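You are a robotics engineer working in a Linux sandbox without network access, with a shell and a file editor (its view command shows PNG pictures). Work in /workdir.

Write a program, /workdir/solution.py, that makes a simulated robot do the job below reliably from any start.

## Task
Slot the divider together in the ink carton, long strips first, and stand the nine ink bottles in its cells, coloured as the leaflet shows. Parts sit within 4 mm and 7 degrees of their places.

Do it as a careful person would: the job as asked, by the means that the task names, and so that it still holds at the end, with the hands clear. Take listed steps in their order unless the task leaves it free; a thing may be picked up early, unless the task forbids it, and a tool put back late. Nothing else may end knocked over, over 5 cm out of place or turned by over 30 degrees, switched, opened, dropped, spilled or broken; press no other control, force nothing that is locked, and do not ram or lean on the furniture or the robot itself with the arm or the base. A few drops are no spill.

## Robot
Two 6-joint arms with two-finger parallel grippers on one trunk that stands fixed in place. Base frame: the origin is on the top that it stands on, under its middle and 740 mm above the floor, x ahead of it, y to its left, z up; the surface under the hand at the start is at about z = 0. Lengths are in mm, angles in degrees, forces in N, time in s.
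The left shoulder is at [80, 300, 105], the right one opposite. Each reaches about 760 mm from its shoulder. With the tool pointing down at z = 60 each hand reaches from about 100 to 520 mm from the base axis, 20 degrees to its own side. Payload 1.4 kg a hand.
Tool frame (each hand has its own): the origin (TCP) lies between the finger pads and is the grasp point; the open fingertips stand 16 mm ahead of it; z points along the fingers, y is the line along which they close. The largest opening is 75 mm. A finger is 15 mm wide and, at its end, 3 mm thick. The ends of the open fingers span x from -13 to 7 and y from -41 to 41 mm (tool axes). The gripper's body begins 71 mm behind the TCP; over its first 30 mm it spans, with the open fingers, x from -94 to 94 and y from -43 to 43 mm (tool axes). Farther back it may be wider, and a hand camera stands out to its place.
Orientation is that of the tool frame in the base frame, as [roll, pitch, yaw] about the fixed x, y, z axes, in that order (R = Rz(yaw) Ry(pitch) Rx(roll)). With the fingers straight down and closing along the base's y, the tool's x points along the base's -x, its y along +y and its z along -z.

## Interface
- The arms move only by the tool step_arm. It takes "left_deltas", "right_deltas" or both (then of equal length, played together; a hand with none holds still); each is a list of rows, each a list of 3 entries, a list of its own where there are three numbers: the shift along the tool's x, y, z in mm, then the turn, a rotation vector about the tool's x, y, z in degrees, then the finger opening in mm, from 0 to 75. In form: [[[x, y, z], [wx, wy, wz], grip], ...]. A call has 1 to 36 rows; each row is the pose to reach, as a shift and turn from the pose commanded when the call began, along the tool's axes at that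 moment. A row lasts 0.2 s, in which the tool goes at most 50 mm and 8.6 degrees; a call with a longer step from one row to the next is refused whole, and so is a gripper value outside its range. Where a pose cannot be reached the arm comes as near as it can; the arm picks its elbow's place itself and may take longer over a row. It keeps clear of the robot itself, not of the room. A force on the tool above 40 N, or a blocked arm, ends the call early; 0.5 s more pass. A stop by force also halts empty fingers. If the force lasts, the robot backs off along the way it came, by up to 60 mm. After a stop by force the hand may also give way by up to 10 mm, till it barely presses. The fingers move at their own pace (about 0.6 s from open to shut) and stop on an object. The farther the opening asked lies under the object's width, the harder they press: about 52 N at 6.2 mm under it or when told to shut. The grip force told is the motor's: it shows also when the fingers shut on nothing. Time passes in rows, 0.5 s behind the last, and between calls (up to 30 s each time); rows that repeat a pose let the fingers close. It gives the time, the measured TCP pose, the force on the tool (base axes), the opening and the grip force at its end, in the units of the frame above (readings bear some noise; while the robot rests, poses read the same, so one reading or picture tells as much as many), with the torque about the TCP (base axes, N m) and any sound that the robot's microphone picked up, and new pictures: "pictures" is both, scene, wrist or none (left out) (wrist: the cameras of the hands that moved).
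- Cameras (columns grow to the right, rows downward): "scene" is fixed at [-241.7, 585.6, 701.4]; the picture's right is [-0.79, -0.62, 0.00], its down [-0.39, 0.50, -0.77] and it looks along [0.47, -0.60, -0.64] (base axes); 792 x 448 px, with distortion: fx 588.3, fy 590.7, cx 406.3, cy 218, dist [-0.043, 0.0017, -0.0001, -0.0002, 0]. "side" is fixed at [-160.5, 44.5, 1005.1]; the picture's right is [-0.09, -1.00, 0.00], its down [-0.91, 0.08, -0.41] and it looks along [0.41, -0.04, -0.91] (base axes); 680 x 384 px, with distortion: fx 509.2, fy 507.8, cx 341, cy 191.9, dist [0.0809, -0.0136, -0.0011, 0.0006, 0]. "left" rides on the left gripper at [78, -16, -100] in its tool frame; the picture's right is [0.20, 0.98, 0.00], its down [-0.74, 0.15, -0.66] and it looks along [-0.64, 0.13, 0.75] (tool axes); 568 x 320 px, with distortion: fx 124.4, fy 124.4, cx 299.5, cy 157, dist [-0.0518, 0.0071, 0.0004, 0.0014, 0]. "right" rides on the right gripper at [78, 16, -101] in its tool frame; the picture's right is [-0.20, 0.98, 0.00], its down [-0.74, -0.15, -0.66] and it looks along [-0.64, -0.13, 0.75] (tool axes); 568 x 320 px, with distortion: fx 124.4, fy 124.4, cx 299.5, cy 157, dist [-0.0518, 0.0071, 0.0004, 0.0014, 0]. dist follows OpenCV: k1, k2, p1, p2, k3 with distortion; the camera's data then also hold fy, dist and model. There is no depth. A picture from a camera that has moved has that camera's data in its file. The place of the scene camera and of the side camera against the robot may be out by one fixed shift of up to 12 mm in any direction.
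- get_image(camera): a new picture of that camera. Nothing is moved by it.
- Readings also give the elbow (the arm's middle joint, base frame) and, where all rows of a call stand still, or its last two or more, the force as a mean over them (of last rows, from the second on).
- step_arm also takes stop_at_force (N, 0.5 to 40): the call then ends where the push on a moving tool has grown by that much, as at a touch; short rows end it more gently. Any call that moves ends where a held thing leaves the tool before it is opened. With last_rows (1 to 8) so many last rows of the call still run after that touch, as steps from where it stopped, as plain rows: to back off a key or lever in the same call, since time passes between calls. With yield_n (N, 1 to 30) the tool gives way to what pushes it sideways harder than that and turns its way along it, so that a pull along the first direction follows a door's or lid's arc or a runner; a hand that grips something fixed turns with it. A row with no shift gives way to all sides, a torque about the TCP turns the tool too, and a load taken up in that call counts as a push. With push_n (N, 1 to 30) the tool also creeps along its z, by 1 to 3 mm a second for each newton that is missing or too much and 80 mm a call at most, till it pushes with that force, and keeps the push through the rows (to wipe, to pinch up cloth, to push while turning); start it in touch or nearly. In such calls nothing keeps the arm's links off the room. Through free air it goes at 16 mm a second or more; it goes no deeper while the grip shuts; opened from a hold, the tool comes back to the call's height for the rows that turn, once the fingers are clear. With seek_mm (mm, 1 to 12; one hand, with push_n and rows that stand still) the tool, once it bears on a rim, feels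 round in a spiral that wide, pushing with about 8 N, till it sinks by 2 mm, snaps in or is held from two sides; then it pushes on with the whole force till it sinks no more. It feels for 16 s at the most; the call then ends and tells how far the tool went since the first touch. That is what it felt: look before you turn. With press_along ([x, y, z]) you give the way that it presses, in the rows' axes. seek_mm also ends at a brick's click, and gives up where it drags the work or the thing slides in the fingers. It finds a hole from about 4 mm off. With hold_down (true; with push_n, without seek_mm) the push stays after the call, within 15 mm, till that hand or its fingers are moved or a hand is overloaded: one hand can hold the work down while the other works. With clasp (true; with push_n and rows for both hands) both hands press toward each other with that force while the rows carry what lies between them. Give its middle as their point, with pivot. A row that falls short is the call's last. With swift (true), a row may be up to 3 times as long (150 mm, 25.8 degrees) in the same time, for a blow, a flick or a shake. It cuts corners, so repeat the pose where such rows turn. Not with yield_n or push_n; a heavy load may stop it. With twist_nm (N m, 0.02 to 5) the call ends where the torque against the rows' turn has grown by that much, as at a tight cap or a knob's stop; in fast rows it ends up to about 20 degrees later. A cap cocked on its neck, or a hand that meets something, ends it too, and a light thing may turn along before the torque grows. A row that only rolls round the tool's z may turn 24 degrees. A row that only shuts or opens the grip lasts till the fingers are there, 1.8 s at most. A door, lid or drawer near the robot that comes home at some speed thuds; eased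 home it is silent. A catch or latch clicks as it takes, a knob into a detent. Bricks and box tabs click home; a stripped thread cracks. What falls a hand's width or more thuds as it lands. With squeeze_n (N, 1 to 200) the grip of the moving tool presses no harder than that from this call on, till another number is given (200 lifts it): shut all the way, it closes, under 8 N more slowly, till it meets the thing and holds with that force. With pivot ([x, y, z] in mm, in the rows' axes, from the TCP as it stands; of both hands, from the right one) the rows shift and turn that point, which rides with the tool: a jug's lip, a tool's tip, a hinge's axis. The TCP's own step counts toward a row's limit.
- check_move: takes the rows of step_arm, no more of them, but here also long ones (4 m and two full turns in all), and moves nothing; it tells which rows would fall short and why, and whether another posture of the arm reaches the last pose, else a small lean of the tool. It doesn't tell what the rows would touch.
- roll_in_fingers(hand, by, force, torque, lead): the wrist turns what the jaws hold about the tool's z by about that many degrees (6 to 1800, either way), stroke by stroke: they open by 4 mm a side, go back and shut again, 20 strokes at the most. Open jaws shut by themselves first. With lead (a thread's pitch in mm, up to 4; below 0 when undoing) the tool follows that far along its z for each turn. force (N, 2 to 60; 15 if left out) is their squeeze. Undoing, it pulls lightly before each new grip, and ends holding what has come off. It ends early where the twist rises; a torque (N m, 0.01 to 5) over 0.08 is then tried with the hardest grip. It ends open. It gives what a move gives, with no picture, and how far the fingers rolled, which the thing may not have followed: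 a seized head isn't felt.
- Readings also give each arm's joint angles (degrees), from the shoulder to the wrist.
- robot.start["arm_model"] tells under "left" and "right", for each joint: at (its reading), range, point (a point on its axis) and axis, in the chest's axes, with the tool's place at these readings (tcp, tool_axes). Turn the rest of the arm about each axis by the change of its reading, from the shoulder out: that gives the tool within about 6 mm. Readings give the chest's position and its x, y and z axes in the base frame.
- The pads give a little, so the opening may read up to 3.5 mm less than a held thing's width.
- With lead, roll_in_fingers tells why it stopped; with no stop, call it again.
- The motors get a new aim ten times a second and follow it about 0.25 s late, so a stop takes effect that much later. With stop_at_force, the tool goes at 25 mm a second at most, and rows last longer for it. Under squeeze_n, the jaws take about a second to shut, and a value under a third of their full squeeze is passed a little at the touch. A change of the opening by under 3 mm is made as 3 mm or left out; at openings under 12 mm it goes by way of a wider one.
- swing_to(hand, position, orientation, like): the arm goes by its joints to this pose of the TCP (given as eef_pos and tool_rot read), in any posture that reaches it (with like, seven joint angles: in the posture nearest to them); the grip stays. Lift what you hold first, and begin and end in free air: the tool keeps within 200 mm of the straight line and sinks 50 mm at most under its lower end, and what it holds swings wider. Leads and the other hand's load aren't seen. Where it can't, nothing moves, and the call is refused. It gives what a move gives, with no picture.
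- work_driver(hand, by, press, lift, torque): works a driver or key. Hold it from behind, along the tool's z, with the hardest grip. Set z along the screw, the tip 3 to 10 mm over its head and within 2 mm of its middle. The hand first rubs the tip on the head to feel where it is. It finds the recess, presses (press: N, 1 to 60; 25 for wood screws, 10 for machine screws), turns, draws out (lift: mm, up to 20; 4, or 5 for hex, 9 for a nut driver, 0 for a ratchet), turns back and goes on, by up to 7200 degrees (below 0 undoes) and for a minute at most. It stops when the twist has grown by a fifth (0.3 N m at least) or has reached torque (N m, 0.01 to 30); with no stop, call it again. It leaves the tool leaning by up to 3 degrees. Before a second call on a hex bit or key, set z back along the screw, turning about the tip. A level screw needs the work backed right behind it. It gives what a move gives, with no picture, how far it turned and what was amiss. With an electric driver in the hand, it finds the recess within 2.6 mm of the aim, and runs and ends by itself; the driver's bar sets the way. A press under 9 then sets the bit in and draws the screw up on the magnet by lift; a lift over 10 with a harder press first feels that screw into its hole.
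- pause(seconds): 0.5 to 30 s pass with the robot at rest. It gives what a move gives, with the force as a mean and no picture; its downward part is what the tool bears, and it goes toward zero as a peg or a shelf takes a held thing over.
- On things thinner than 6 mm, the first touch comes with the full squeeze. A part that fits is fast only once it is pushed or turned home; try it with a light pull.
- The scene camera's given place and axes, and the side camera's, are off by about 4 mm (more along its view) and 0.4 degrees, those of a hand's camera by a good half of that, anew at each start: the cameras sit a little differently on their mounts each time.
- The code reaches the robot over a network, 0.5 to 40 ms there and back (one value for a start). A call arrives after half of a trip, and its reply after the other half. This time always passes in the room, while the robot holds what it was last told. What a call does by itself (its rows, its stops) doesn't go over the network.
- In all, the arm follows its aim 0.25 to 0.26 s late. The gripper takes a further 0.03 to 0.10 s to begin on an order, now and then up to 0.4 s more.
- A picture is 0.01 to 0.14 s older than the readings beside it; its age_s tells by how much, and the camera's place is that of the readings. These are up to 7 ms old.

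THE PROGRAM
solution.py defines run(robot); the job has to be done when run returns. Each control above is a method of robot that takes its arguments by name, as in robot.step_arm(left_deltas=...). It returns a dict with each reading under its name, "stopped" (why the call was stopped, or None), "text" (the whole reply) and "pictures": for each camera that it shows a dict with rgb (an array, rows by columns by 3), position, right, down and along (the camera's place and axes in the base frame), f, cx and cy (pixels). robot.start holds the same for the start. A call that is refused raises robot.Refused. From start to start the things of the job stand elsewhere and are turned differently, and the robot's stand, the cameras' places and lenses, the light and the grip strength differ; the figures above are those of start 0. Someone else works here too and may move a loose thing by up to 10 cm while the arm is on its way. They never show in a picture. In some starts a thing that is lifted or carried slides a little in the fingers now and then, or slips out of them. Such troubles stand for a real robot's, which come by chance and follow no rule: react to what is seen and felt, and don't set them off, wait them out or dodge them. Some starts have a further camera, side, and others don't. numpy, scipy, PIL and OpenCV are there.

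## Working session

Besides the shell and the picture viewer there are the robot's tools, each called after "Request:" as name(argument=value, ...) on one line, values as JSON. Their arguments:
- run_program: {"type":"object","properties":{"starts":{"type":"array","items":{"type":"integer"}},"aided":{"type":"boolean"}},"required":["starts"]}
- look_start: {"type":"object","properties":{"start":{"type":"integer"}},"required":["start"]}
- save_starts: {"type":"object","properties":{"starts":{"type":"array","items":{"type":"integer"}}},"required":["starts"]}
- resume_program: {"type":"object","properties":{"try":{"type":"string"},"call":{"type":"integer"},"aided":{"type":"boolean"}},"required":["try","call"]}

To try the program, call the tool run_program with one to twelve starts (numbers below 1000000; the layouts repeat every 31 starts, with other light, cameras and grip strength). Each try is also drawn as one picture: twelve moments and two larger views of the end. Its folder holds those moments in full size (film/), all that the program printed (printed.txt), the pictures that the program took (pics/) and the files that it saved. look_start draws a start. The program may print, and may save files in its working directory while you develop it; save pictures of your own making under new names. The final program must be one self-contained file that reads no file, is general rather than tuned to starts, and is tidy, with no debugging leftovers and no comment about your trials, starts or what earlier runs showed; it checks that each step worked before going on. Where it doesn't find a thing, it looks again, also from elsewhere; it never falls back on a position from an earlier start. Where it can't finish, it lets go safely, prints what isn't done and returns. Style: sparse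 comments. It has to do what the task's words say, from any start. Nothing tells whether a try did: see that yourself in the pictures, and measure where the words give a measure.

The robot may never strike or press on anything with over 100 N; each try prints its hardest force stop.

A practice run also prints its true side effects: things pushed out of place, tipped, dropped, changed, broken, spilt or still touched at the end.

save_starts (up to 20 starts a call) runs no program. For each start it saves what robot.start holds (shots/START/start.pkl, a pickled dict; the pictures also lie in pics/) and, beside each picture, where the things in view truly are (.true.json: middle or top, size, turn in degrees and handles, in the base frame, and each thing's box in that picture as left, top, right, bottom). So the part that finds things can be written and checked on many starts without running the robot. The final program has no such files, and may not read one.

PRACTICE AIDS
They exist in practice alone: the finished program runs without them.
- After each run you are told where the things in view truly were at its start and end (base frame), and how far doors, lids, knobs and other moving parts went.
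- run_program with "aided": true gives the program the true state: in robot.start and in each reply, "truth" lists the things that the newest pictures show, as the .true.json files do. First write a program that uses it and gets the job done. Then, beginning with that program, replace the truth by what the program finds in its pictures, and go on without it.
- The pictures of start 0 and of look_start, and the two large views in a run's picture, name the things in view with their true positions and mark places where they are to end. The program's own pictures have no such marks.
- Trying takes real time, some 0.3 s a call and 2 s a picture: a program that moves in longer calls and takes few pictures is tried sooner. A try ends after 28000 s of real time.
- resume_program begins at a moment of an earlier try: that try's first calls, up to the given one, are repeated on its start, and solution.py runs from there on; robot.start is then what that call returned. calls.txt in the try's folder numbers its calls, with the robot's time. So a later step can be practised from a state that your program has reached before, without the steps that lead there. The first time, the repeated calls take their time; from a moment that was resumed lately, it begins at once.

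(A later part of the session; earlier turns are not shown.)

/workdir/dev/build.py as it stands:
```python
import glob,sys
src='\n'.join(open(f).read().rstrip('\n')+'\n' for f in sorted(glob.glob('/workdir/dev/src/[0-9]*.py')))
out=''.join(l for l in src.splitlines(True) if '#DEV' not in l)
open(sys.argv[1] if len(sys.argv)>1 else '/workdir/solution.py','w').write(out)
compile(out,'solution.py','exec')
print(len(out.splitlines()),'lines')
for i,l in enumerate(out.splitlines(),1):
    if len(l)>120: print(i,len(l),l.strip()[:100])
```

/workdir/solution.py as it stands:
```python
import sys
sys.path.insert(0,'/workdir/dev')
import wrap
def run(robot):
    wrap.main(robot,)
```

Request:
run_program(starts=[207,445,478,20,409,414,441,427,458,452], aided=true)

```text
start 207: the program ran to its end; ended at 762 s after 546 calls; force stops 0; side effects: none; picture: runs/046_start207/film.png
truly, at the start (base frame, mm): ink carton middle [398.0, -243.0, 25.0], turned -90.0 degrees; long divider strip middle [270.0, 15.0, 33.0], turned -127.0 degrees; short divider strip middle [340.0, -38.0, 33.0], turned -127.0 degrees; long divider strip middle [305.0, -11.0, 33.0], turned -127.0 degrees; short divider strip middle [375.0, -65.0, 33.0], turned -127.0 degrees; red ink bottle middle [384.0, -454.0, 40.0], turned 36.0 degrees; green ink bottle middle [290.0, -401.0, 40.0], turned -94.0 degrees; blue ink bottle middle [166.0, -597.0, 40.0], turned -18.0 degrees; green ink bottle middle [431.0, -376.0, 40.0], turned 78.0 degrees; yellow ink bottle middle [446.0, -537.0, 40.0], turned -154.0 degrees; green ink bottle middle [216.0, -208.0, 40.0], turned -25.0 degrees; blue ink bottle middle [222.0, -365.0, 40.0], turned 177.0 degrees; green ink bottle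 middle [508.0, -461.0, 40.0], turned -9.0 degrees; red ink bottle middle [422.0, -610.0, 40.0], turned 178.0 degrees; blue plug middle [404.0, 338.0, 7.0], turned -90.0 degrees; blue plug middle [404.0, 252.0, 7.0], turned -90.0 degrees
truly, at the end (base frame, mm): ink carton middle [403.0, -245.0, 25.0], turned -92.0 degrees; long divider strip middle [380.0, -245.0, 25.0], turned -92.0 degrees; short divider strip middle [404.0, -219.0, 25.0], turned 178.0 degrees; long divider strip middle [426.0, -246.0, 25.0], turned -92.0 degrees; short divider strip middle [402.0, -272.0, 25.0], turned 178.0 degrees; red ink bottle middle [446.0, -299.0, 43.0], turned 64.0 degrees; green ink bottle middle [401.0, -300.0, 43.0], turned -65.0 degrees; blue ink bottle middle [354.0, -297.0, 43.0], turned 56.0 degrees; green ink bottle middle [450.0, -247.0, 43.0], turned 106.0 degrees; yellow ink bottle middle [403.0, -245.0, 43.0], turned -108.0 degrees; green ink bottle middle [406.0, -191.0, 43.0], turned -12.0 degrees; blue ink bottle middle [451.0, -194.0, 43.0], turned -125.0 degrees; green ink bottle middle [355.0, -244.0, 43.0], turned 18.0 degrees; red ink bottle middle [357.0, -191.0, 43.0], turned -108.0 degrees; blue lead middle [291.0, 295.0, 3.0]; blue plug middle [404.0, 338.0, 7.0], turned -90.0 degrees
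Done: the divider is built and the nine bottles stand in their cells.
worst long 2: 1.0 mm 0 deg | short 2: 0.5 mm 0 deg | bottle 9: 2.3 mm 0 deg
real time 982 s, 180 pictures, 406 MB

start 445: the program ran to its end; ended at 786 s after 561 calls; force stops 0; side effects: none; picture: runs/046_start445/film.png
truly, at the start (base frame, mm): ink carton middle [246.0, 55.0, 25.0], turned -94.0 degrees; long divider strip middle [191.0, 239.0, 33.0], turned -59.0 degrees; short divider strip middle [266.0, 284.0, 33.0], turned -59.0 degrees; long divider strip middle [228.0, 261.0, 33.0], turned -59.0 degrees; short divider strip middle [304.0, 307.0, 33.0], turned -59.0 degrees; red ink bottle middle [101.0, 4.0, 40.0], turned -171.0 degrees; green ink bottle middle [166.0, -158.0, 40.0], turned -172.0 degrees; blue ink bottle middle [230.0, -167.0, 40.0], turned -81.0 degrees; green ink bottle middle [368.0, 142.0, 40.0], turned -127.0 degrees; yellow ink bottle middle [336.0, -178.0, 40.0], turned -132.0 degrees; green ink bottle middle [73.0, -156.0, 40.0], turned 106.0 degrees; blue ink bottle middle [103.0, 79.0, 40.0], turned 82.0 degrees; green ink bottle middle [317.0, -293.0, 40.0], turned -164.0 degrees; red ink bottle middle [185.0, -270.0, 40.0], turned 78.0 degrees; red plug middle [303.0, 402.0, 7.0], turned -90.0 degrees; strip stand middle [247.0, 273.0, 11.0], turned -59.0 degrees
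truly, at the end (base frame, mm): ink carton middle [239.0, 59.0, 25.0], turned -90.0 degrees; long divider strip middle [262.0, 59.0, 25.0], turned -89.0 degrees; short divider strip middle [239.0, 32.0, 25.0], turned -1.0 degrees; long divider strip middle [215.0, 59.0, 25.0], turned -89.0 degrees; short divider strip middle [238.0, 86.0, 25.0], turned 1.0 degrees; red ink bottle middle [191.0, 114.0, 43.0], turned -141.0 degrees; green ink bottle middle [238.0, 6.0, 43.0], turned -159.0 degrees; blue ink bottle middle [285.0, 114.0, 43.0], turned -36.0 degrees; green ink bottle middle [191.0, 61.0, 43.0], turned -159.0 degrees; yellow ink bottle middle [239.0, 59.0, 43.0], turned -74.0 degrees; green ink bottle middle [239.0, 112.0, 43.0], turned 149.0 degrees; blue ink bottle middle [193.0, 6.0, 43.0], turned 81.0 degrees; green ink bottle middle [287.0, 60.0, 43.0], turned -75.0 degrees; red ink bottle middle [284.0, 6.0, 43.0], turned 138.0 degrees; red lead middle [191.0, 445.0, 3.0]; red plug middle [303.0, 402.0, 7.0], turned -90.0 degrees
Done: the divider is built and the nine bottles stand in their cells.
worst long 2: 0.5 mm 0 deg | short 2: 1.1 mm 0 deg | bottle 9: 2.3 mm 0 deg
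real time 1039 s, 188 pictures, 325 MB

start 478: the program ran to its end; ended at 1138 s after 717 calls; force stops 0; side effects: none; picture: runs/046_start478/film.png
truly, at the start (base frame, mm): ink carton middle [408.0, -355.0, 25.0], turned 83.0 degrees; long divider strip middle [240.0, 3.0, 33.0], turned -106.0 degrees; short divider strip middle [325.0, -22.0, 33.0], turned -106.0 degrees; long divider strip middle [283.0, -10.0, 33.0], turned -106.0 degrees; short divider strip middle [367.0, -34.0, 33.0], turned -106.0 degrees; red ink bottle middle [622.0, -580.0, 40.0], turned 1.0 degrees; green ink bottle middle [209.0, -332.0, 40.0], turned -64.0 degrees; blue ink bottle middle [128.0, -428.0, 40.0], turned -137.0 degrees; green ink bottle middle [510.0, -137.0, 40.0], turned 142.0 degrees; yellow ink bottle middle [508.0, -616.0, 40.0], turned 92.0 degrees; green ink bottle middle [211.0, -230.0, 40.0], turned -179.0 degrees; blue ink bottle middle [219.0, -148.0, 40.0], turned -46.0 degrees; green ink bottle middle [409.0, -186.0, 40.0], turned 64.0 degrees; red ink bottle middle [209.0, -476.0, 40.0], turned 145.0 degrees; blue plug middle [404.0, 252.0, 7.0], turned -90.0 degrees; blue plug middle [404.0, 338.0, 7.0], turned -90.0 degrees
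truly, at the end (base frame, mm): ink carton middle [387.0, -348.0, 25.0], turned 87.0 degrees; long divider strip middle [410.0, -349.0, 25.0], turned -91.0 degrees; short divider strip middle [385.0, -374.0, 25.0], turned 177.0 degrees; long divider strip middle [363.0, -346.0, 25.0], turned 87.0 degrees; short divider strip middle [387.0, -322.0, 25.0], turned 177.0 degrees; red ink bottle middle [430.0, -404.0, 43.0], turned 59.0 degrees; green ink bottle middle [435.0, -351.0, 43.0], turned -7.0 degrees; blue ink bottle middle [435.0, -298.0, 43.0], turned -139.0 degrees; green ink bottle middle [388.0, -296.0, 43.0], turned 122.0 degrees; yellow ink bottle middle [386.0, -348.0, 43.0], turned -117.0 degrees; green ink bottle middle [382.0, -401.0, 43.0], turned -180.0 degrees; blue ink bottle middle [336.0, -398.0, 43.0], turned -94.0 degrees; green ink bottle middle [340.0, -345.0, 43.0], turned 46.0 degrees; red ink bottle middle [343.0, -292.0, 43.0], turned -174.0 degrees; blue lead middle [291.0, 295.0, 3.0]; blue plug middle [404.0, 338.0, 7.0], turned -90.0 degrees
Done: the divider is built and the nine bottles stand in their cells.
worst long 2: 0.9 mm 0 deg | short 2: 1.5 mm 0 deg | bottle 9: 2.3 mm 0 deg
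real time 1420 s, 227 pictures, 407 MB

start 20: the program ran to its end; ended at 692 s after 450 calls; force stops 0; side effects: none; picture: runs/046_start20/film.png
truly, at the start (base frame, mm): ink carton middle [199.0, 170.0, 25.0], turned 168.0 degrees; long divider strip middle [165.0, 409.0, 33.0], turned -126.0 degrees; short divider strip middle [237.0, 357.0, 33.0], turned -126.0 degrees; long divider strip middle [201.0, 383.0, 33.0], turned -126.0 degrees; short divider strip middle [272.0, 332.0, 33.0], turned -126.0 degrees; red ink bottle middle [210.0, -93.0, 40.0], turned -139.0 degrees; green ink bottle middle [57.0, -98.0, 40.0], turned -18.0 degrees; blue ink bottle middle [299.0, -138.0, 40.0], turned 112.0 degrees; green ink bottle middle [343.0, 79.0, 40.0], turned 4.0 degrees; yellow ink bottle middle [466.0, -179.0, 40.0], turned -141.0 degrees; green ink bottle middle [170.0, -22.0, 40.0], turned -102.0 degrees; blue ink bottle middle [399.0, 280.0, 40.0], turned 125.0 degrees; green ink bottle middle [397.0, -18.0, 40.0], turned -168.0 degrees; red ink bottle middle [253.0, -272.0, 40.0], turned -101.0 degrees; ink carton leaflet middle [559.0, 161.0, 133.0], turned -86.0 degrees; strip stand middle [219.0, 370.0, 11.0], turned -126.0 degrees
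truly, at the end (base frame, mm): ink carton middle [205.0, 181.0, 25.0], turned 170.0 degrees; long divider strip middle [201.0, 158.0, 25.0], turned 170.0 degrees; short divider strip middle [179.0, 185.0, 25.0], turned 80.0 degrees; long divider strip middle [209.0, 204.0, 25.0], turned 171.0 degrees; short divider strip middle [230.0, 176.0, 25.0], turned 80.0 degrees; red ink bottle middle [264.0, 218.0, 43.0], turned -71.0 degrees; green ink bottle middle [198.0, 136.0, 43.0], turned -12.0 degrees; blue ink bottle middle [249.0, 124.0, 43.0], turned 147.0 degrees; green ink bottle middle [214.0, 228.0, 43.0], turned 54.0 degrees; yellow ink bottle middle [204.0, 182.0, 43.0], turned -91.0 degrees; green ink bottle middle [153.0, 190.0, 43.0], turned -111.0 degrees; blue ink bottle middle [162.0, 235.0, 43.0], turned 115.0 degrees; green ink bottle middle [258.0, 174.0, 43.0], turned -149.0 degrees; red ink bottle middle [146.0, 143.0, 43.0], turned -4.0 degrees; strip stand middle [219.0, 370.0, 11.0], turned -126.0 degrees; red plug middle [303.0, 502.0, 7.0], turned -90.0 degrees
Done: the divider is built and the nine bottles stand in their cells.
worst long 2: 0.2 mm 0 deg | short 2: 1.2 mm 0 deg | bottle 9: 2.4 mm 0 deg
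real time 921 s, 159 pictures, 306 MB

start 409: the program ran to its end; ended at 875 s after 576 calls; force stops 0; side effects: none; picture: runs/046_start409/film.png
truly, at the start (base frame, mm): ink carton middle [320.0, 184.0, 25.0], turned -92.0 degrees; long divider strip middle [276.0, 376.0, 33.0], turned -99.0 degrees; short divider strip middle [363.0, 363.0, 33.0], turned -99.0 degrees; long divider strip middle [320.0, 369.0, 33.0], turned -99.0 degrees; short divider strip middle [406.0, 356.0, 33.0], turned -99.0 degrees; red ink bottle middle [182.0, 256.0, 40.0], turned 111.0 degrees; green ink bottle middle [188.0, 116.0, 40.0], turned 40.0 degrees; blue ink bottle middle [275.0, -45.0, 40.0], turned 140.0 degrees; green ink bottle middle [374.0, 20.0, 40.0], turned 95.0 degrees; yellow ink bottle middle [424.0, -46.0, 40.0], turned 3.0 degrees; green ink bottle middle [81.0, -90.0, 40.0], turned 24.0 degrees; blue ink bottle middle [116.0, 160.0, 40.0], turned 123.0 degrees; green ink bottle middle [378.0, -106.0, 40.0], turned -171.0 degrees; red ink bottle middle [306.0, -209.0, 40.0], turned -172.0 degrees; strip stand middle [341.0, 366.0, 11.0], turned -99.0 degrees; ink carton leaflet middle [546.0, 206.0, 133.0], turned -90.0 degrees
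truly, at the end (base frame, mm): ink carton middle [319.0, 186.0, 25.0], turned -93.0 degrees; long divider strip middle [296.0, 188.0, 25.0], turned 86.0 degrees; short divider strip middle [321.0, 213.0, 25.0], turned 177.0 degrees; long divider strip middle [342.0, 185.0, 25.0], turned 87.0 degrees; short divider strip middle [317.0, 161.0, 25.0], turned 177.0 degrees; red ink bottle middle [362.0, 131.0, 43.0], turned 67.0 degrees; green ink bottle middle [364.0, 184.0, 43.0], turned 68.0 degrees; blue ink bottle middle [269.0, 136.0, 43.0], turned 170.0 degrees; green ink bottle middle [324.0, 239.0, 43.0], turned 121.0 degrees; yellow ink bottle middle [321.0, 187.0, 43.0], turned 31.0 degrees; green ink bottle middle [271.0, 190.0, 43.0], turned 128.0 degrees; blue ink bottle middle [369.0, 237.0, 43.0], turned 111.0 degrees; green ink bottle middle [316.0, 134.0, 43.0], turned -160.0 degrees; red ink bottle middle [274.0, 241.0, 43.0], turned -83.0 degrees; strip stand middle [342.0, 366.0, 11.0], turned -99.0 degrees; red plug middle [303.0, 502.0, 7.0], turned -90.0 degrees
Done: the divider is built and the nine bottles stand in their cells.
worst long 2: 0.9 mm 0 deg | short 2: 1.6 mm 0 deg | bottle 9: 2.3 mm 0 deg
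real time 1150 s, 190 pictures, 327 MB

start 414: the program ran to its end; ended at 806 s after 532 calls; force stops 0; side effects: none; picture: runs/046_start414/film.png
truly, at the start (base frame, mm): ink carton middle [246.0, 55.0, 25.0], turned -94.0 degrees; long divider strip middle [191.0, 239.0, 33.0], turned -59.0 degrees; short divider strip middle [266.0, 284.0, 33.0], turned -59.0 degrees; long divider strip middle [228.0, 261.0, 33.0], turned -59.0 degrees; short divider strip middle [304.0, 307.0, 33.0], turned -59.0 degrees; red ink bottle middle [101.0, 4.0, 40.0], turned -171.0 degrees; green ink bottle middle [166.0, -158.0, 40.0], turned -172.0 degrees; blue ink bottle middle [230.0, -167.0, 40.0], turned -81.0 degrees; green ink bottle middle [368.0, 142.0, 40.0], turned -127.0 degrees; yellow ink bottle middle [336.0, -178.0, 40.0], turned -132.0 degrees; green ink bottle middle [73.0, -156.0, 40.0], turned 106.0 degrees; blue ink bottle middle [103.0, 79.0, 40.0], turned 82.0 degrees; green ink bottle middle [317.0, -293.0, 40.0], turned -164.0 degrees; red ink bottle middle [185.0, -270.0, 40.0], turned 78.0 degrees; red plug middle [303.0, 402.0, 7.0], turned -90.0 degrees; strip stand middle [247.0, 273.0, 11.0], turned -59.0 degrees
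truly, at the end (base frame, mm): ink carton middle [237.0, 57.0, 25.0], turned -92.0 degrees; long divider strip middle [260.0, 56.0, 25.0], turned -92.0 degrees; short divider strip middle [235.0, 30.0, 25.0], turned -4.0 degrees; long divider strip middle [213.0, 58.0, 25.0], turned -92.0 degrees; short divider strip middle [238.0, 83.0, 25.0], turned -2.0 degrees; red ink bottle middle [190.0, 113.0, 43.0], turned -142.0 degrees; green ink bottle middle [235.0, 2.0, 43.0], turned -161.0 degrees; blue ink bottle middle [286.0, 108.0, 43.0], turned -21.0 degrees; green ink bottle middle [189.0, 57.0, 43.0], turned -160.0 degrees; yellow ink bottle middle [237.0, 56.0, 43.0], turned -75.0 degrees; green ink bottle middle [239.0, 109.0, 43.0], turned 147.0 degrees; blue ink bottle middle [188.0, 6.0, 43.0], turned 80.0 degrees; green ink bottle middle [285.0, 52.0, 43.0], turned -80.0 degrees; red ink bottle middle [282.0, 2.0, 43.0], turned 135.0 degrees; red lead middle [191.0, 445.0, 3.0]; red plug middle [303.0, 402.0, 7.0], turned -90.0 degrees
Done: the divider is built and the nine bottles stand in their cells.
worst long 2: 0.5 mm 0 deg | short 2: 1.2 mm 1 deg | bottle 9: 3.5 mm 0 deg
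real time 1039 s, 179 pictures, 380 MB

start 441: the program ran to its end; ended at 855 s after 593 calls; force stops 0; side effects: none; picture: runs/046_start441/film.png
truly, at the start (base frame, mm): ink carton middle [229.0, -291.0, 25.0], turned 22.0 degrees; long divider strip middle [204.0, -93.0, 33.0], turned -66.0 degrees; short divider strip middle [285.0, -57.0, 33.0], turned -66.0 degrees; long divider strip middle [244.0, -75.0, 33.0], turned -66.0 degrees; short divider strip middle [325.0, -39.0, 33.0], turned -66.0 degrees; red ink bottle middle [353.0, -457.0, 40.0], turned 37.0 degrees; green ink bottle middle [287.0, -460.0, 40.0], turned -177.0 degrees; blue ink bottle middle [255.0, -536.0, 40.0], turned -68.0 degrees; green ink bottle middle [462.0, -408.0, 40.0], turned 71.0 degrees; yellow ink bottle middle [502.0, -577.0, 40.0], turned 42.0 degrees; green ink bottle middle [73.0, -450.0, 40.0], turned -157.0 degrees; blue ink bottle middle [431.0, -240.0, 40.0], turned 135.0 degrees; green ink bottle middle [373.0, -323.0, 40.0], turned -112.0 degrees; red ink bottle middle [286.0, -679.0, 40.0], turned -130.0 degrees; blue plug middle [354.0, 288.0, 7.0], turned -90.0 degrees; blue plug middle [354.0, 202.0, 7.0], turned -90.0 degrees
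truly, at the end (base frame, mm): ink carton middle [241.0, -279.0, 25.0], turned 20.0 degrees; long divider strip middle [249.0, -300.0, 25.0], turned -160.0 degrees; short divider strip middle [216.0, -288.0, 25.0], turned 109.0 degrees; long divider strip middle [233.0, -257.0, 25.0], turned -160.0 degrees; short divider strip middle [265.0, -270.0, 25.0], turned 110.0 degrees; red ink bottle middle [273.0, -218.0, 43.0], turned 89.0 degrees; green ink bottle middle [191.0, -298.0, 43.0], turned -169.0 degrees; blue ink bottle middle [308.0, -306.0, 43.0], turned 2.0 degrees; green ink bottle middle [255.0, -323.0, 43.0], turned 64.0 degrees; yellow ink bottle middle [240.0, -280.0, 43.0], turned 53.0 degrees; green ink bottle middle [291.0, -261.0, 43.0], turned -44.0 degrees; blue ink bottle middle [176.0, -254.0, 43.0], turned 127.0 degrees; green ink bottle middle [227.0, -235.0, 43.0], turned -89.0 degrees; red ink bottle middle [207.0, -341.0, 43.0], turned -108.0 degrees; blue lead middle [241.0, 245.0, 3.0]; blue plug middle [354.0, 288.0, 7.0], turned -90.0 degrees
Done: the divider is built and the nine bottles stand in their cells.
worst long 2: 1.1 mm 0 deg | short 2: 0.9 mm 0 deg | bottle 9: 2.2 mm 0 deg
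real time 1070 s, 209 pictures, 417 MB

start 427: the program ran to its end; ended at 717 s after 495 calls; force stops 0; side effects: none; picture: runs/046_start427/film.png
truly, at the start (base frame, mm): ink carton middle [295.0, -219.0, 25.0], turned -86.0 degrees; long divider strip middle [252.0, 6.0, 33.0], turned -114.0 degrees; short divider strip middle [333.0, -30.0, 33.0], turned -114.0 degrees; long divider strip middle [293.0, -12.0, 33.0], turned -114.0 degrees; short divider strip middle [373.0, -48.0, 33.0], turned -114.0 degrees; red ink bottle middle [480.0, -336.0, 40.0], turned -179.0 degrees; green ink bottle middle [280.0, -487.0, 40.0], turned -126.0 degrees; blue ink bottle middle [488.0, -564.0, 40.0], turned -150.0 degrees; green ink bottle middle [490.0, -150.0, 40.0], turned 46.0 degrees; yellow ink bottle middle [491.0, -481.0, 40.0], turned -70.0 degrees; green ink bottle middle [354.0, -404.0, 40.0], turned 89.0 degrees; blue ink bottle middle [363.0, -598.0, 40.0], turned 25.0 degrees; green ink bottle middle [461.0, -262.0, 40.0], turned 33.0 degrees; red ink bottle middle [204.0, -385.0, 40.0], turned -56.0 degrees; blue plug middle [404.0, 252.0, 7.0], turned -90.0 degrees; blue plug middle [404.0, 338.0, 7.0], turned -90.0 degrees
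truly, at the end (base frame, mm): ink carton middle [282.0, -224.0, 25.0], turned -83.0 degrees; long divider strip middle [305.0, -221.0, 25.0], turned -84.0 degrees; short divider strip middle [285.0, -250.0, 25.0], turned -173.0 degrees; long divider strip middle [259.0, -227.0, 25.0], turned -83.0 degrees; short divider strip middle [279.0, -198.0, 25.0], turned -173.0 degrees; red ink bottle middle [335.0, -270.0, 43.0], turned -172.0 degrees; green ink bottle middle [328.0, -217.0, 43.0], turned -73.0 degrees; blue ink bottle middle [323.0, -165.0, 43.0], turned -99.0 degrees; green ink bottle middle [275.0, -174.0, 43.0], turned 54.0 degrees; yellow ink bottle middle [282.0, -226.0, 43.0], turned -31.0 degrees; green ink bottle middle [287.0, -277.0, 43.0], turned 113.0 degrees; blue ink bottle middle [241.0, -283.0, 43.0], turned 65.0 degrees; green ink bottle middle [236.0, -230.0, 43.0], turned 86.0 degrees; red ink bottle middle [228.0, -179.0, 43.0], turned 44.0 degrees; blue lead middle [291.0, 295.0, 3.0]; blue plug middle [404.0, 338.0, 7.0], turned -90.0 degrees
Done: the divider is built and the nine bottles stand in their cells.
worst long 2: 0.4 mm 0 deg | short 2: 0.4 mm 0 deg | bottle 9: 2.7 mm 0 deg
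real time 973 s, 173 pictures, 306 MB

start 458: the program ran to its end; ended at 672 s after 464 calls; force stops 0; side effects: none; picture: runs/046_start458/film.png
truly, at the start (base frame, mm): ink carton middle [295.0, -219.0, 25.0], turned -86.0 degrees; long divider strip middle [252.0, 6.0, 33.0], turned -114.0 degrees; short divider strip middle [333.0, -30.0, 33.0], turned -114.0 degrees; long divider strip middle [293.0, -12.0, 33.0], turned -114.0 degrees; short divider strip middle [373.0, -48.0, 33.0], turned -114.0 degrees; red ink bottle middle [480.0, -336.0, 40.0], turned -179.0 degrees; green ink bottle middle [280.0, -487.0, 40.0], turned -126.0 degrees; blue ink bottle middle [488.0, -564.0, 40.0], turned -150.0 degrees; green ink bottle middle [490.0, -150.0, 40.0], turned 46.0 degrees; yellow ink bottle middle [491.0, -481.0, 40.0], turned -70.0 degrees; green ink bottle middle [354.0, -404.0, 40.0], turned 89.0 degrees; blue ink bottle middle [363.0, -598.0, 40.0], turned 25.0 degrees; green ink bottle middle [461.0, -262.0, 40.0], turned 33.0 degrees; red ink bottle middle [204.0, -385.0, 40.0], turned -56.0 degrees; blue plug middle [404.0, 252.0, 7.0], turned -90.0 degrees; blue plug middle [404.0, 338.0, 7.0], turned -90.0 degrees
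truly, at the end (base frame, mm): ink carton middle [295.0, -220.0, 25.0], turned -89.0 degrees; long divider strip middle [273.0, -220.0, 25.0], turned -89.0 degrees; short divider strip middle [295.0, -193.0, 25.0], turned -180.0 degrees; long divider strip middle [319.0, -219.0, 25.0], turned -89.0 degrees; short divider strip middle [296.0, -246.0, 25.0], turned -179.0 degrees; red ink bottle middle [247.0, -169.0, 43.0], turned -146.0 degrees; green ink bottle middle [249.0, -221.0, 43.0], turned -63.0 degrees; blue ink bottle middle [249.0, -274.0, 43.0], turned -149.0 degrees; green ink bottle middle [297.0, -274.0, 43.0], turned 19.0 degrees; yellow ink bottle middle [296.0, -220.0, 43.0], turned -36.0 degrees; green ink bottle middle [294.0, -168.0, 43.0], turned 137.0 degrees; blue ink bottle middle [340.0, -166.0, 43.0], turned 104.0 degrees; green ink bottle middle [344.0, -219.0, 43.0], turned 50.0 degrees; red ink bottle middle [341.0, -273.0, 43.0], turned -6.0 degrees; blue lead middle [291.0, 295.0, 3.0]; blue plug middle [404.0, 338.0, 7.0], turned -90.0 degrees
Done: the divider is built and the nine bottles stand in their cells.
worst long 2: 1.6 mm 0 deg | short 2: 0.7 mm 0 deg | bottle 9: 2.1 mm 0 deg
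real time 884 s, 162 pictures, 308 MB

start 452: the program ran to its end; ended at 729 s after 501 calls; force stops 0; side effects: none; picture: runs/046_start452/film.png
truly, at the start (base frame, mm): ink carton middle [214.0, -162.0, 25.0], turned -103.0 degrees; long divider strip middle [219.0, 64.0, 33.0], turned -84.0 degrees; short divider strip middle [307.0, 72.0, 33.0], turned -84.0 degrees; long divider strip middle [263.0, 68.0, 33.0], turned -84.0 degrees; short divider strip middle [351.0, 77.0, 33.0], turned -84.0 degrees; red ink bottle middle [359.0, -453.0, 40.0], turned -16.0 degrees; green ink bottle middle [165.0, -27.0, 40.0], turned 83.0 degrees; blue ink bottle middle [47.0, -101.0, 40.0], turned -61.0 degrees; green ink bottle middle [380.0, -89.0, 40.0], turned -82.0 degrees; yellow ink bottle middle [495.0, -394.0, 40.0], turned -89.0 degrees; green ink bottle middle [157.0, -318.0, 40.0], turned 1.0 degrees; blue ink bottle middle [82.0, 65.0, 40.0], turned -95.0 degrees; green ink bottle middle [287.0, -306.0, 40.0], turned 19.0 degrees; red ink bottle middle [186.0, -459.0, 40.0], turned 120.0 degrees; red plug middle [303.0, 288.0, 7.0], turned -90.0 degrees; blue plug middle [304.0, 352.0, 7.0], turned -90.0 degrees
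truly, at the end (base frame, mm): ink carton middle [207.0, -161.0, 25.0], turned -101.0 degrees; long divider strip middle [229.0, -166.0, 25.0], turned -101.0 degrees; short divider strip middle [201.0, -187.0, 25.0], turned 168.0 degrees; long divider strip middle [184.0, -157.0, 25.0], turned -101.0 degrees; short divider strip middle [212.0, -136.0, 25.0], turned 169.0 degrees; red ink bottle middle [244.0, -222.0, 43.0], turned 16.0 degrees; green ink bottle middle [160.0, -155.0, 43.0], turned 102.0 degrees; blue ink bottle middle [152.0, -205.0, 43.0], turned 3.0 degrees; green ink bottle middle [216.0, -109.0, 43.0], turned -79.0 degrees; yellow ink bottle middle [205.0, -163.0, 43.0], turned -55.0 degrees; green ink bottle middle [253.0, -171.0, 43.0], turned 80.0 degrees; blue ink bottle middle [262.0, -118.0, 43.0], turned 166.0 degrees; green ink bottle middle [196.0, -213.0, 43.0], turned 22.0 degrees; red ink bottle middle [170.0, -100.0, 43.0], turned -116.0 degrees; blue lead middle [191.0, 395.0, 3.0]; blue plug middle [304.0, 352.0, 7.0], turned -90.0 degrees
Done: the divider is built and the nine bottles stand in their cells.
worst long 2: 1.2 mm 0 deg | short 2: 1.0 mm 0 deg | bottle 9: 3.1 mm 0 deg
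real time 974 s, 174 pictures, 311 MB
```

```bash
cd /workdir/runs; grep -h NOTE 046_*/trace.txt | cut -c6-70 | sed 's/[-0-9. >]*$//' | sort | uniq -c; grep -h "leans?" 046_*/trace.txt | cut -c6-100 | head -30; grep -E "NOTE|SURVEY|TRUE|STOPPED|CHECK False" 046_start478/trace.txt | cut -c1-200
```

```text
     13 NOTE centre
      1 NOTE first edge caught
      1 NOTE make room right cost
      1 NOTE replan firm True to carton
      1 NOTE replan firm True to red
      1 NOTE stopped in row 7 (right hand): the held thing left the tool;
      1 NOTE the blue has moved
      2 NOTE the carton is no longer there
      1 NOTE the green has moved
      1 NOTE the red has moved
      1 NOTE the stand has moved
      1 NOTE the yellow bottle is not in its seat
      1 NOTE the yellow has moved
    leans? False pic 19 [[0.71, 4.5], [0.9, -0.5], [0.26, -5.0]]
    leans? False pic 31 [[0.69, 4.5], [0.87, -0.5], [0.29, -5.0]]
    leans? False pic 25 [[0.42, 5.0], [0.81, 0.0], [0.23, -5.0]]
    leans? False pic 37 [[0.78, 4.0], [0.85, -0.5], [0.26, 3.5]]
    leans? False pic 19 [[0.54, 4.5], [0.86, -0.5], [0.21, -5.0]]
    leans? False pic 31 [[0.6, 4.5], [0.82, 0.0], [0.21, -5.0]]
    leans? False pic 25 [[0.12, 5.0], [0.87, 1.0], [0.8, -3.5]]
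    leans? False pic 32 [[0.77, 4.0], [0.81, -1.0], [0.25, -1.5]]
    leans? False pic 44 [[0.1, 5.0], [0.85, 0.5], [0.81, -4.0]]
    leans? False pic 19 [[0.56, 4.5], [0.8, -0.5], [0.21, -5.0]]
    leans? False pic 31 [[0.48, 4.5], [0.74, -0.5], [0.18, -5.0]]
    leans? False pic 29 [[0.65, 4.5], [0.82, -0.5], [0.25, -5.0]]
    leans? False pic 41 [[0.74, 4.5], [0.87, -0.5], [0.2, -5.0]]
    leans? False pic 19 [[0.19, 5.0], [0.78, 0.5], [0.6, -4.0]]
    leans? False pic 31 [[0.23, 5.0], [0.84, 0.5], [0.66, -4.0]]
    leans? False pic 19 [[0.28, 5.0], [0.82, 0.0], [0.36, -5.0]]
    leans? False pic 31 [[0.49, 5.0], [0.83, 0.0], [0.2, -5.0]]
    leans? False pic 21 [[0.62, 4.5], [0.8, -0.5], [0.21, -5.0]]
    leans? False pic 33 [[0.54, 5.0], [0.81, 0.0], [0.29, -5.0]]
    leans? False pic 26 [[0.74, 4.5], [0.82, -0.5], [0.28, -5.0]]
    leans? False pic 37 [[0.15, 5.0], [0.85, 0.5], [0.8, -4.0]]
    leans? False pic 51 [[0.26, 5.0], [0.84, 0.0], [0.21, -5.0]]
 190 SURVEY [ 418.95 -354.53   82.76] [315.25 -15.83  74.28] [ 578.56 -211.52] [('bgrgygrgb', 1.2)] r2(633,-579)0.86 g2(220,-332)0.90 g2(521,-136)0.83 g2(420,-186)0.86 g2(222,-229)0.90 b2(140,-428)0.9
 220 NOTE the stand has moved
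 279 NOTE centre -0.0 -2.5 -0.0
 629 NOTE centre 0.8 -2.9 -0.0
 722 NOTE the green has moved
 801    call 413 STOPPED stopped in row 7 (right hand): the held thing left the tool; the commanded pose is now the measured one
 801 NOTE stopped in row 7 (right hand): the held thing left the tool; the commanded pose is now the measured one
 890 SURVEY [ 397.73 -347.65   86.93] [316.01 -14.63 253.82] [ 578.56 -211.52] [('bgrgygrgb', 1.2)] r2(635,-579)0.86 g2(173,-361)0.89 g2(522,-136)0.85 b2(139,-428)0.93 y2(507,-679,LYING -91)0.85
 890 TRUE fallen y(493.0 -677.0 19.0)t92
 903 CHECK False pic 144 0.00 0 0.0 0.0 0.0 off False
 911 CHECK False pic 145 0.00 0 0.0 0.0 0.0 off False
 923 CHECK False pic 146 0.00 0 0.0 0.0 0.0 off False
 925 NOTE the yellow bottle is not in its seat
1289 NOTE centre -2.3 4.1 -0.0
```

```bash
cd /workdir; grep -l "carton is no longer" runs/046_*/trace.txt; for f in $(grep -l "carton is no longer" runs/046_*/trace.txt); do echo == $f; grep -n -B6 -A8 "carton is no longer" $f | cut -c1-220; done
```

```text
runs/046_start409/trace.txt
== runs/046_start409/trace.txt
527- 776     grip (0.0,) 25.8
528- 776   pic 131 held 0.92 1.3 -0.2 -0.9 0.0 -1.1 0.0 w 25.8 
529- 778       go#389 rows 5 err -3.6 -1.6 -3.8 | -0.0 0.1 0.3 0.7 -0.0 -0.0 F 0.4 -0.9 -5.3
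530- 780       go#390 rows 8 err -2.8 0.6 -5.9 | 0.1 0.4 0.5 0.3 -0.3 0.1 F -2.9 0.6 -6.0
531- 784       go#391 rows 20 err -7.6 1.7 -3.2 | 0.7 0.4 -0.3 0.6 -0.3 -0.0 F -6.0 -11.5 -6.1
532- 784   pic 132 held 0.90 -0.4 -0.1 -0.0 -0.0 0.3 -0.0 w 25.8 
533: 787 NOTE the carton is no longer there
534- 795       go#395 rows 27 err -0.6 -0.9 -0.5 | 0.6 -0.3 0.3 -0.3 1.5 1.5 F 2.8 0.3 2.3
535- 796       go#396 rows 1 err -0.1 -0.6 -2.3 | 0.1 0.5 0.2 0.1 -0.1 0.1 F -1.4 2.0 0.8
536- 797       go#397 rows 1 err -0.6 -0.8 0.8 | -0.3 -0.3 0.0 -0.0 0.1 0.4 F -1.8 2.7 -5.2
537- 801       go#402 rows 11 err -0.1 -3.2 2.0 | -0.3 -0.4 -0.1 -0.4 -1.4 -0.1 F 0.4 2.0 -2.9
538- 803       go#404 rows 10 err -1.9 0.2 -0.9 | 0.8 0.3 -0.0 0.3 0.3 -0.1 F 0.4 2.3 -3.7
539- 807       go#406 rows 19 err 2.8 0.0 2.9 | 0.2 -0.4 -0.3 -0.6 -0.1 0.6 F -0.8 -2.4 -1.2
540- 809       go#407 rows 11 err -1.0 1.1 0.6 | -0.7 -0.0 -0.1 0.2 -1.7 -1.3 F -0.8 -3.1 -3.2
541- 811       go#409 rows 10 err 0.2 1.0 -0.4 | 0.2 -0.1 0.2 -0.4 0.3 0.6 F 1.6 -1.5 0.9
--
570- 912     grip (0.0,) 25.8
571- 912   pic 146 held 0.93 1.7 0.1 -2.2 0.0 -1.4 -0.0 w 25.8 
572- 914       go#439 rows 5 err -0.6 0.9 -1.8 | 0.0 0.3 -0.3 0.5 0.0 0.0 F -7.6 11.0 -4.5
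573- 915       go#440 rows 7 err 1.4 -1.3 1.5 | 0.0 1.7 -3.5 1.8 0.4 0.4 F -6.5 9.2 -6.2
574- 922       go#442 rows 27 err -0.6 -1.3 0.2 | -0.3 -0.6 0.2 -0.2 -0.8 0.3 F 1.8 -1.0 3.2
575- 922   pic 147 held 0.79 0.2 0.3 -0.1 0.1 -0.2 -0.0 w 25.8 
576: 925 NOTE the carton is no longer there
577- 933       go#445 rows 22 err 1.0 1.6 -2.0 | 0.5 0.2 0.4 -0.6 1.0 0.1 F -1.7 -1.7 -5.0
578- 934       go#446 rows 1 err -0.5 0.2 0.5 | -0.0 -0.5 0.2 -0.2 0.2 0.1 F 0.5 -2.2 -5.4
579- 935       go#447 rows 1 err -2.4 0.9 -0.2 | -0.1 -0.4 0.2 0.3 0.0 0.4 F 0.8 1.4 1.2
580- 939       go#452 rows 11 err -2.8 -1.0 -0.1 | -0.3 -0.2 0.1 0.3 -1.1 -0.2 F -0.7 2.7 -3.0
581- 942       go#454 rows 10 err 1.7 -1.8 0.4 | -0.3 -0.1 0.1 -0.6 0.1 0.4 F 1.1 2.2 -3.2
582- 946       go#456 rows 18 err -0.4 0.9 0.6 | -0.0 0.0 -0.2 0.1 0.1 -0.6 F 1.2 -1.2 0.4
583- 948       go#457 rows 11 err 1.1 2.5 2.4 | -0.0 -0.1 -0.3 -0.3 -0.9 -1.0 F -2.4 -2.5 -2.3
584- 951       go#459 rows 10 err -0.2 -3.7 -1.7 | -0.2 0.1 0.2 0.8 0.2 0.3 F 2.0 -1.2 0.3
```

```bash
cd /workdir/dev; cp -r src src_bak12; python build.py; wc ../solution.py; grep -n "carton is no longer" -r src
```

```text
2127 lines
  2127  13114 107279 ../solution.py
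```

```bash
cd /workdir/dev; grep -n "no longer there" -r src; sed -n 1,60p ../solution.py; cat ../runs/046_start409/printed.txt | head -60
```

```text
src/07_job.py:336:            raise Failed("the %s is no longer there" % thing.name)
src/06_scene.py:279:        """Finds the bottles in view, and drops those that are plainly no longer there."""
"""Builds the divider in the ink carton and stands the nine bottles in it as the leaflet shows.

The fixed cameras give rough places. Every grasp and every insertion is then steered by fitting
models of the parts to the hand camera's picture. Units are mm and radians.
"""
import contextlib
import functools
import itertools
from collections import Counter, namedtuple

import cv2
import numpy as np
from scipy.ndimage import distance_transform_edt, gaussian_filter1d, maximum_filter
from scipy.spatial import ConvexHull
from scipy.spatial.transform import Rotation

DEG = np.pi / 180
EX, EY, EZ = np.eye(3)

CARTON = np.array([163.0, 145.0, 50.0])
CARD = 4.0
CELL_PITCH = np.array([53.0, 47.0])
STRIP_LENGTH = {"long": 153.0, "short": 135.0}
STRIP_HEIGHT, FLUTE_PITCH = 42.0, 7.7
STAND = np.array([100.0, 170.0, 22.0])
STAND_SLOTS = [("long", -66.0), ("long", -22.0), ("short", 22.0), ("short", 66.0)]
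SLOT_FLOOR = 12.0
BOTTLE_RADIUS, BOTTLE_HEIGHT, CAP_RADIUS = 20.0, 79.0, 14.0
LABEL = (17.5, 40.5)
SHEET = np.array([420.0, 297.0])
SHEET_LEAN = 27 * DEG
INKS = ("red", "green", "blue", "yellow")


class Failed(Exception):
    """A step did not work; it may be tried again."""


class Stuck(Exception):
    """The job cannot be finished."""


# ---------------------------------------------------------------- geometry

def rotation(vector):
    return cv2.Rodrigues(np.asarray(vector, float))[0]


def rotvec(matrix):
    return Rotation.from_matrix(matrix).as_rotvec()


def pose(shift=(0, 0, 0), turn=(0, 0, 0)):
    out = np.eye(4)
    out[:3, :3], out[:3, 3] = rotation(turn), shift
    return out


def on_table(x, y, yaw=0.0):
    return pose((x, y, 0), (0, 0, yaw))
Done: the divider is built and the nine bottles stand in their cells.
worst long 2: 0.9 mm 0 deg | short 2: 1.6 mm 0 deg | bottle 9: 2.3 mm 0 deg
real time 1150 s, 190 pictures, 327 MB
```

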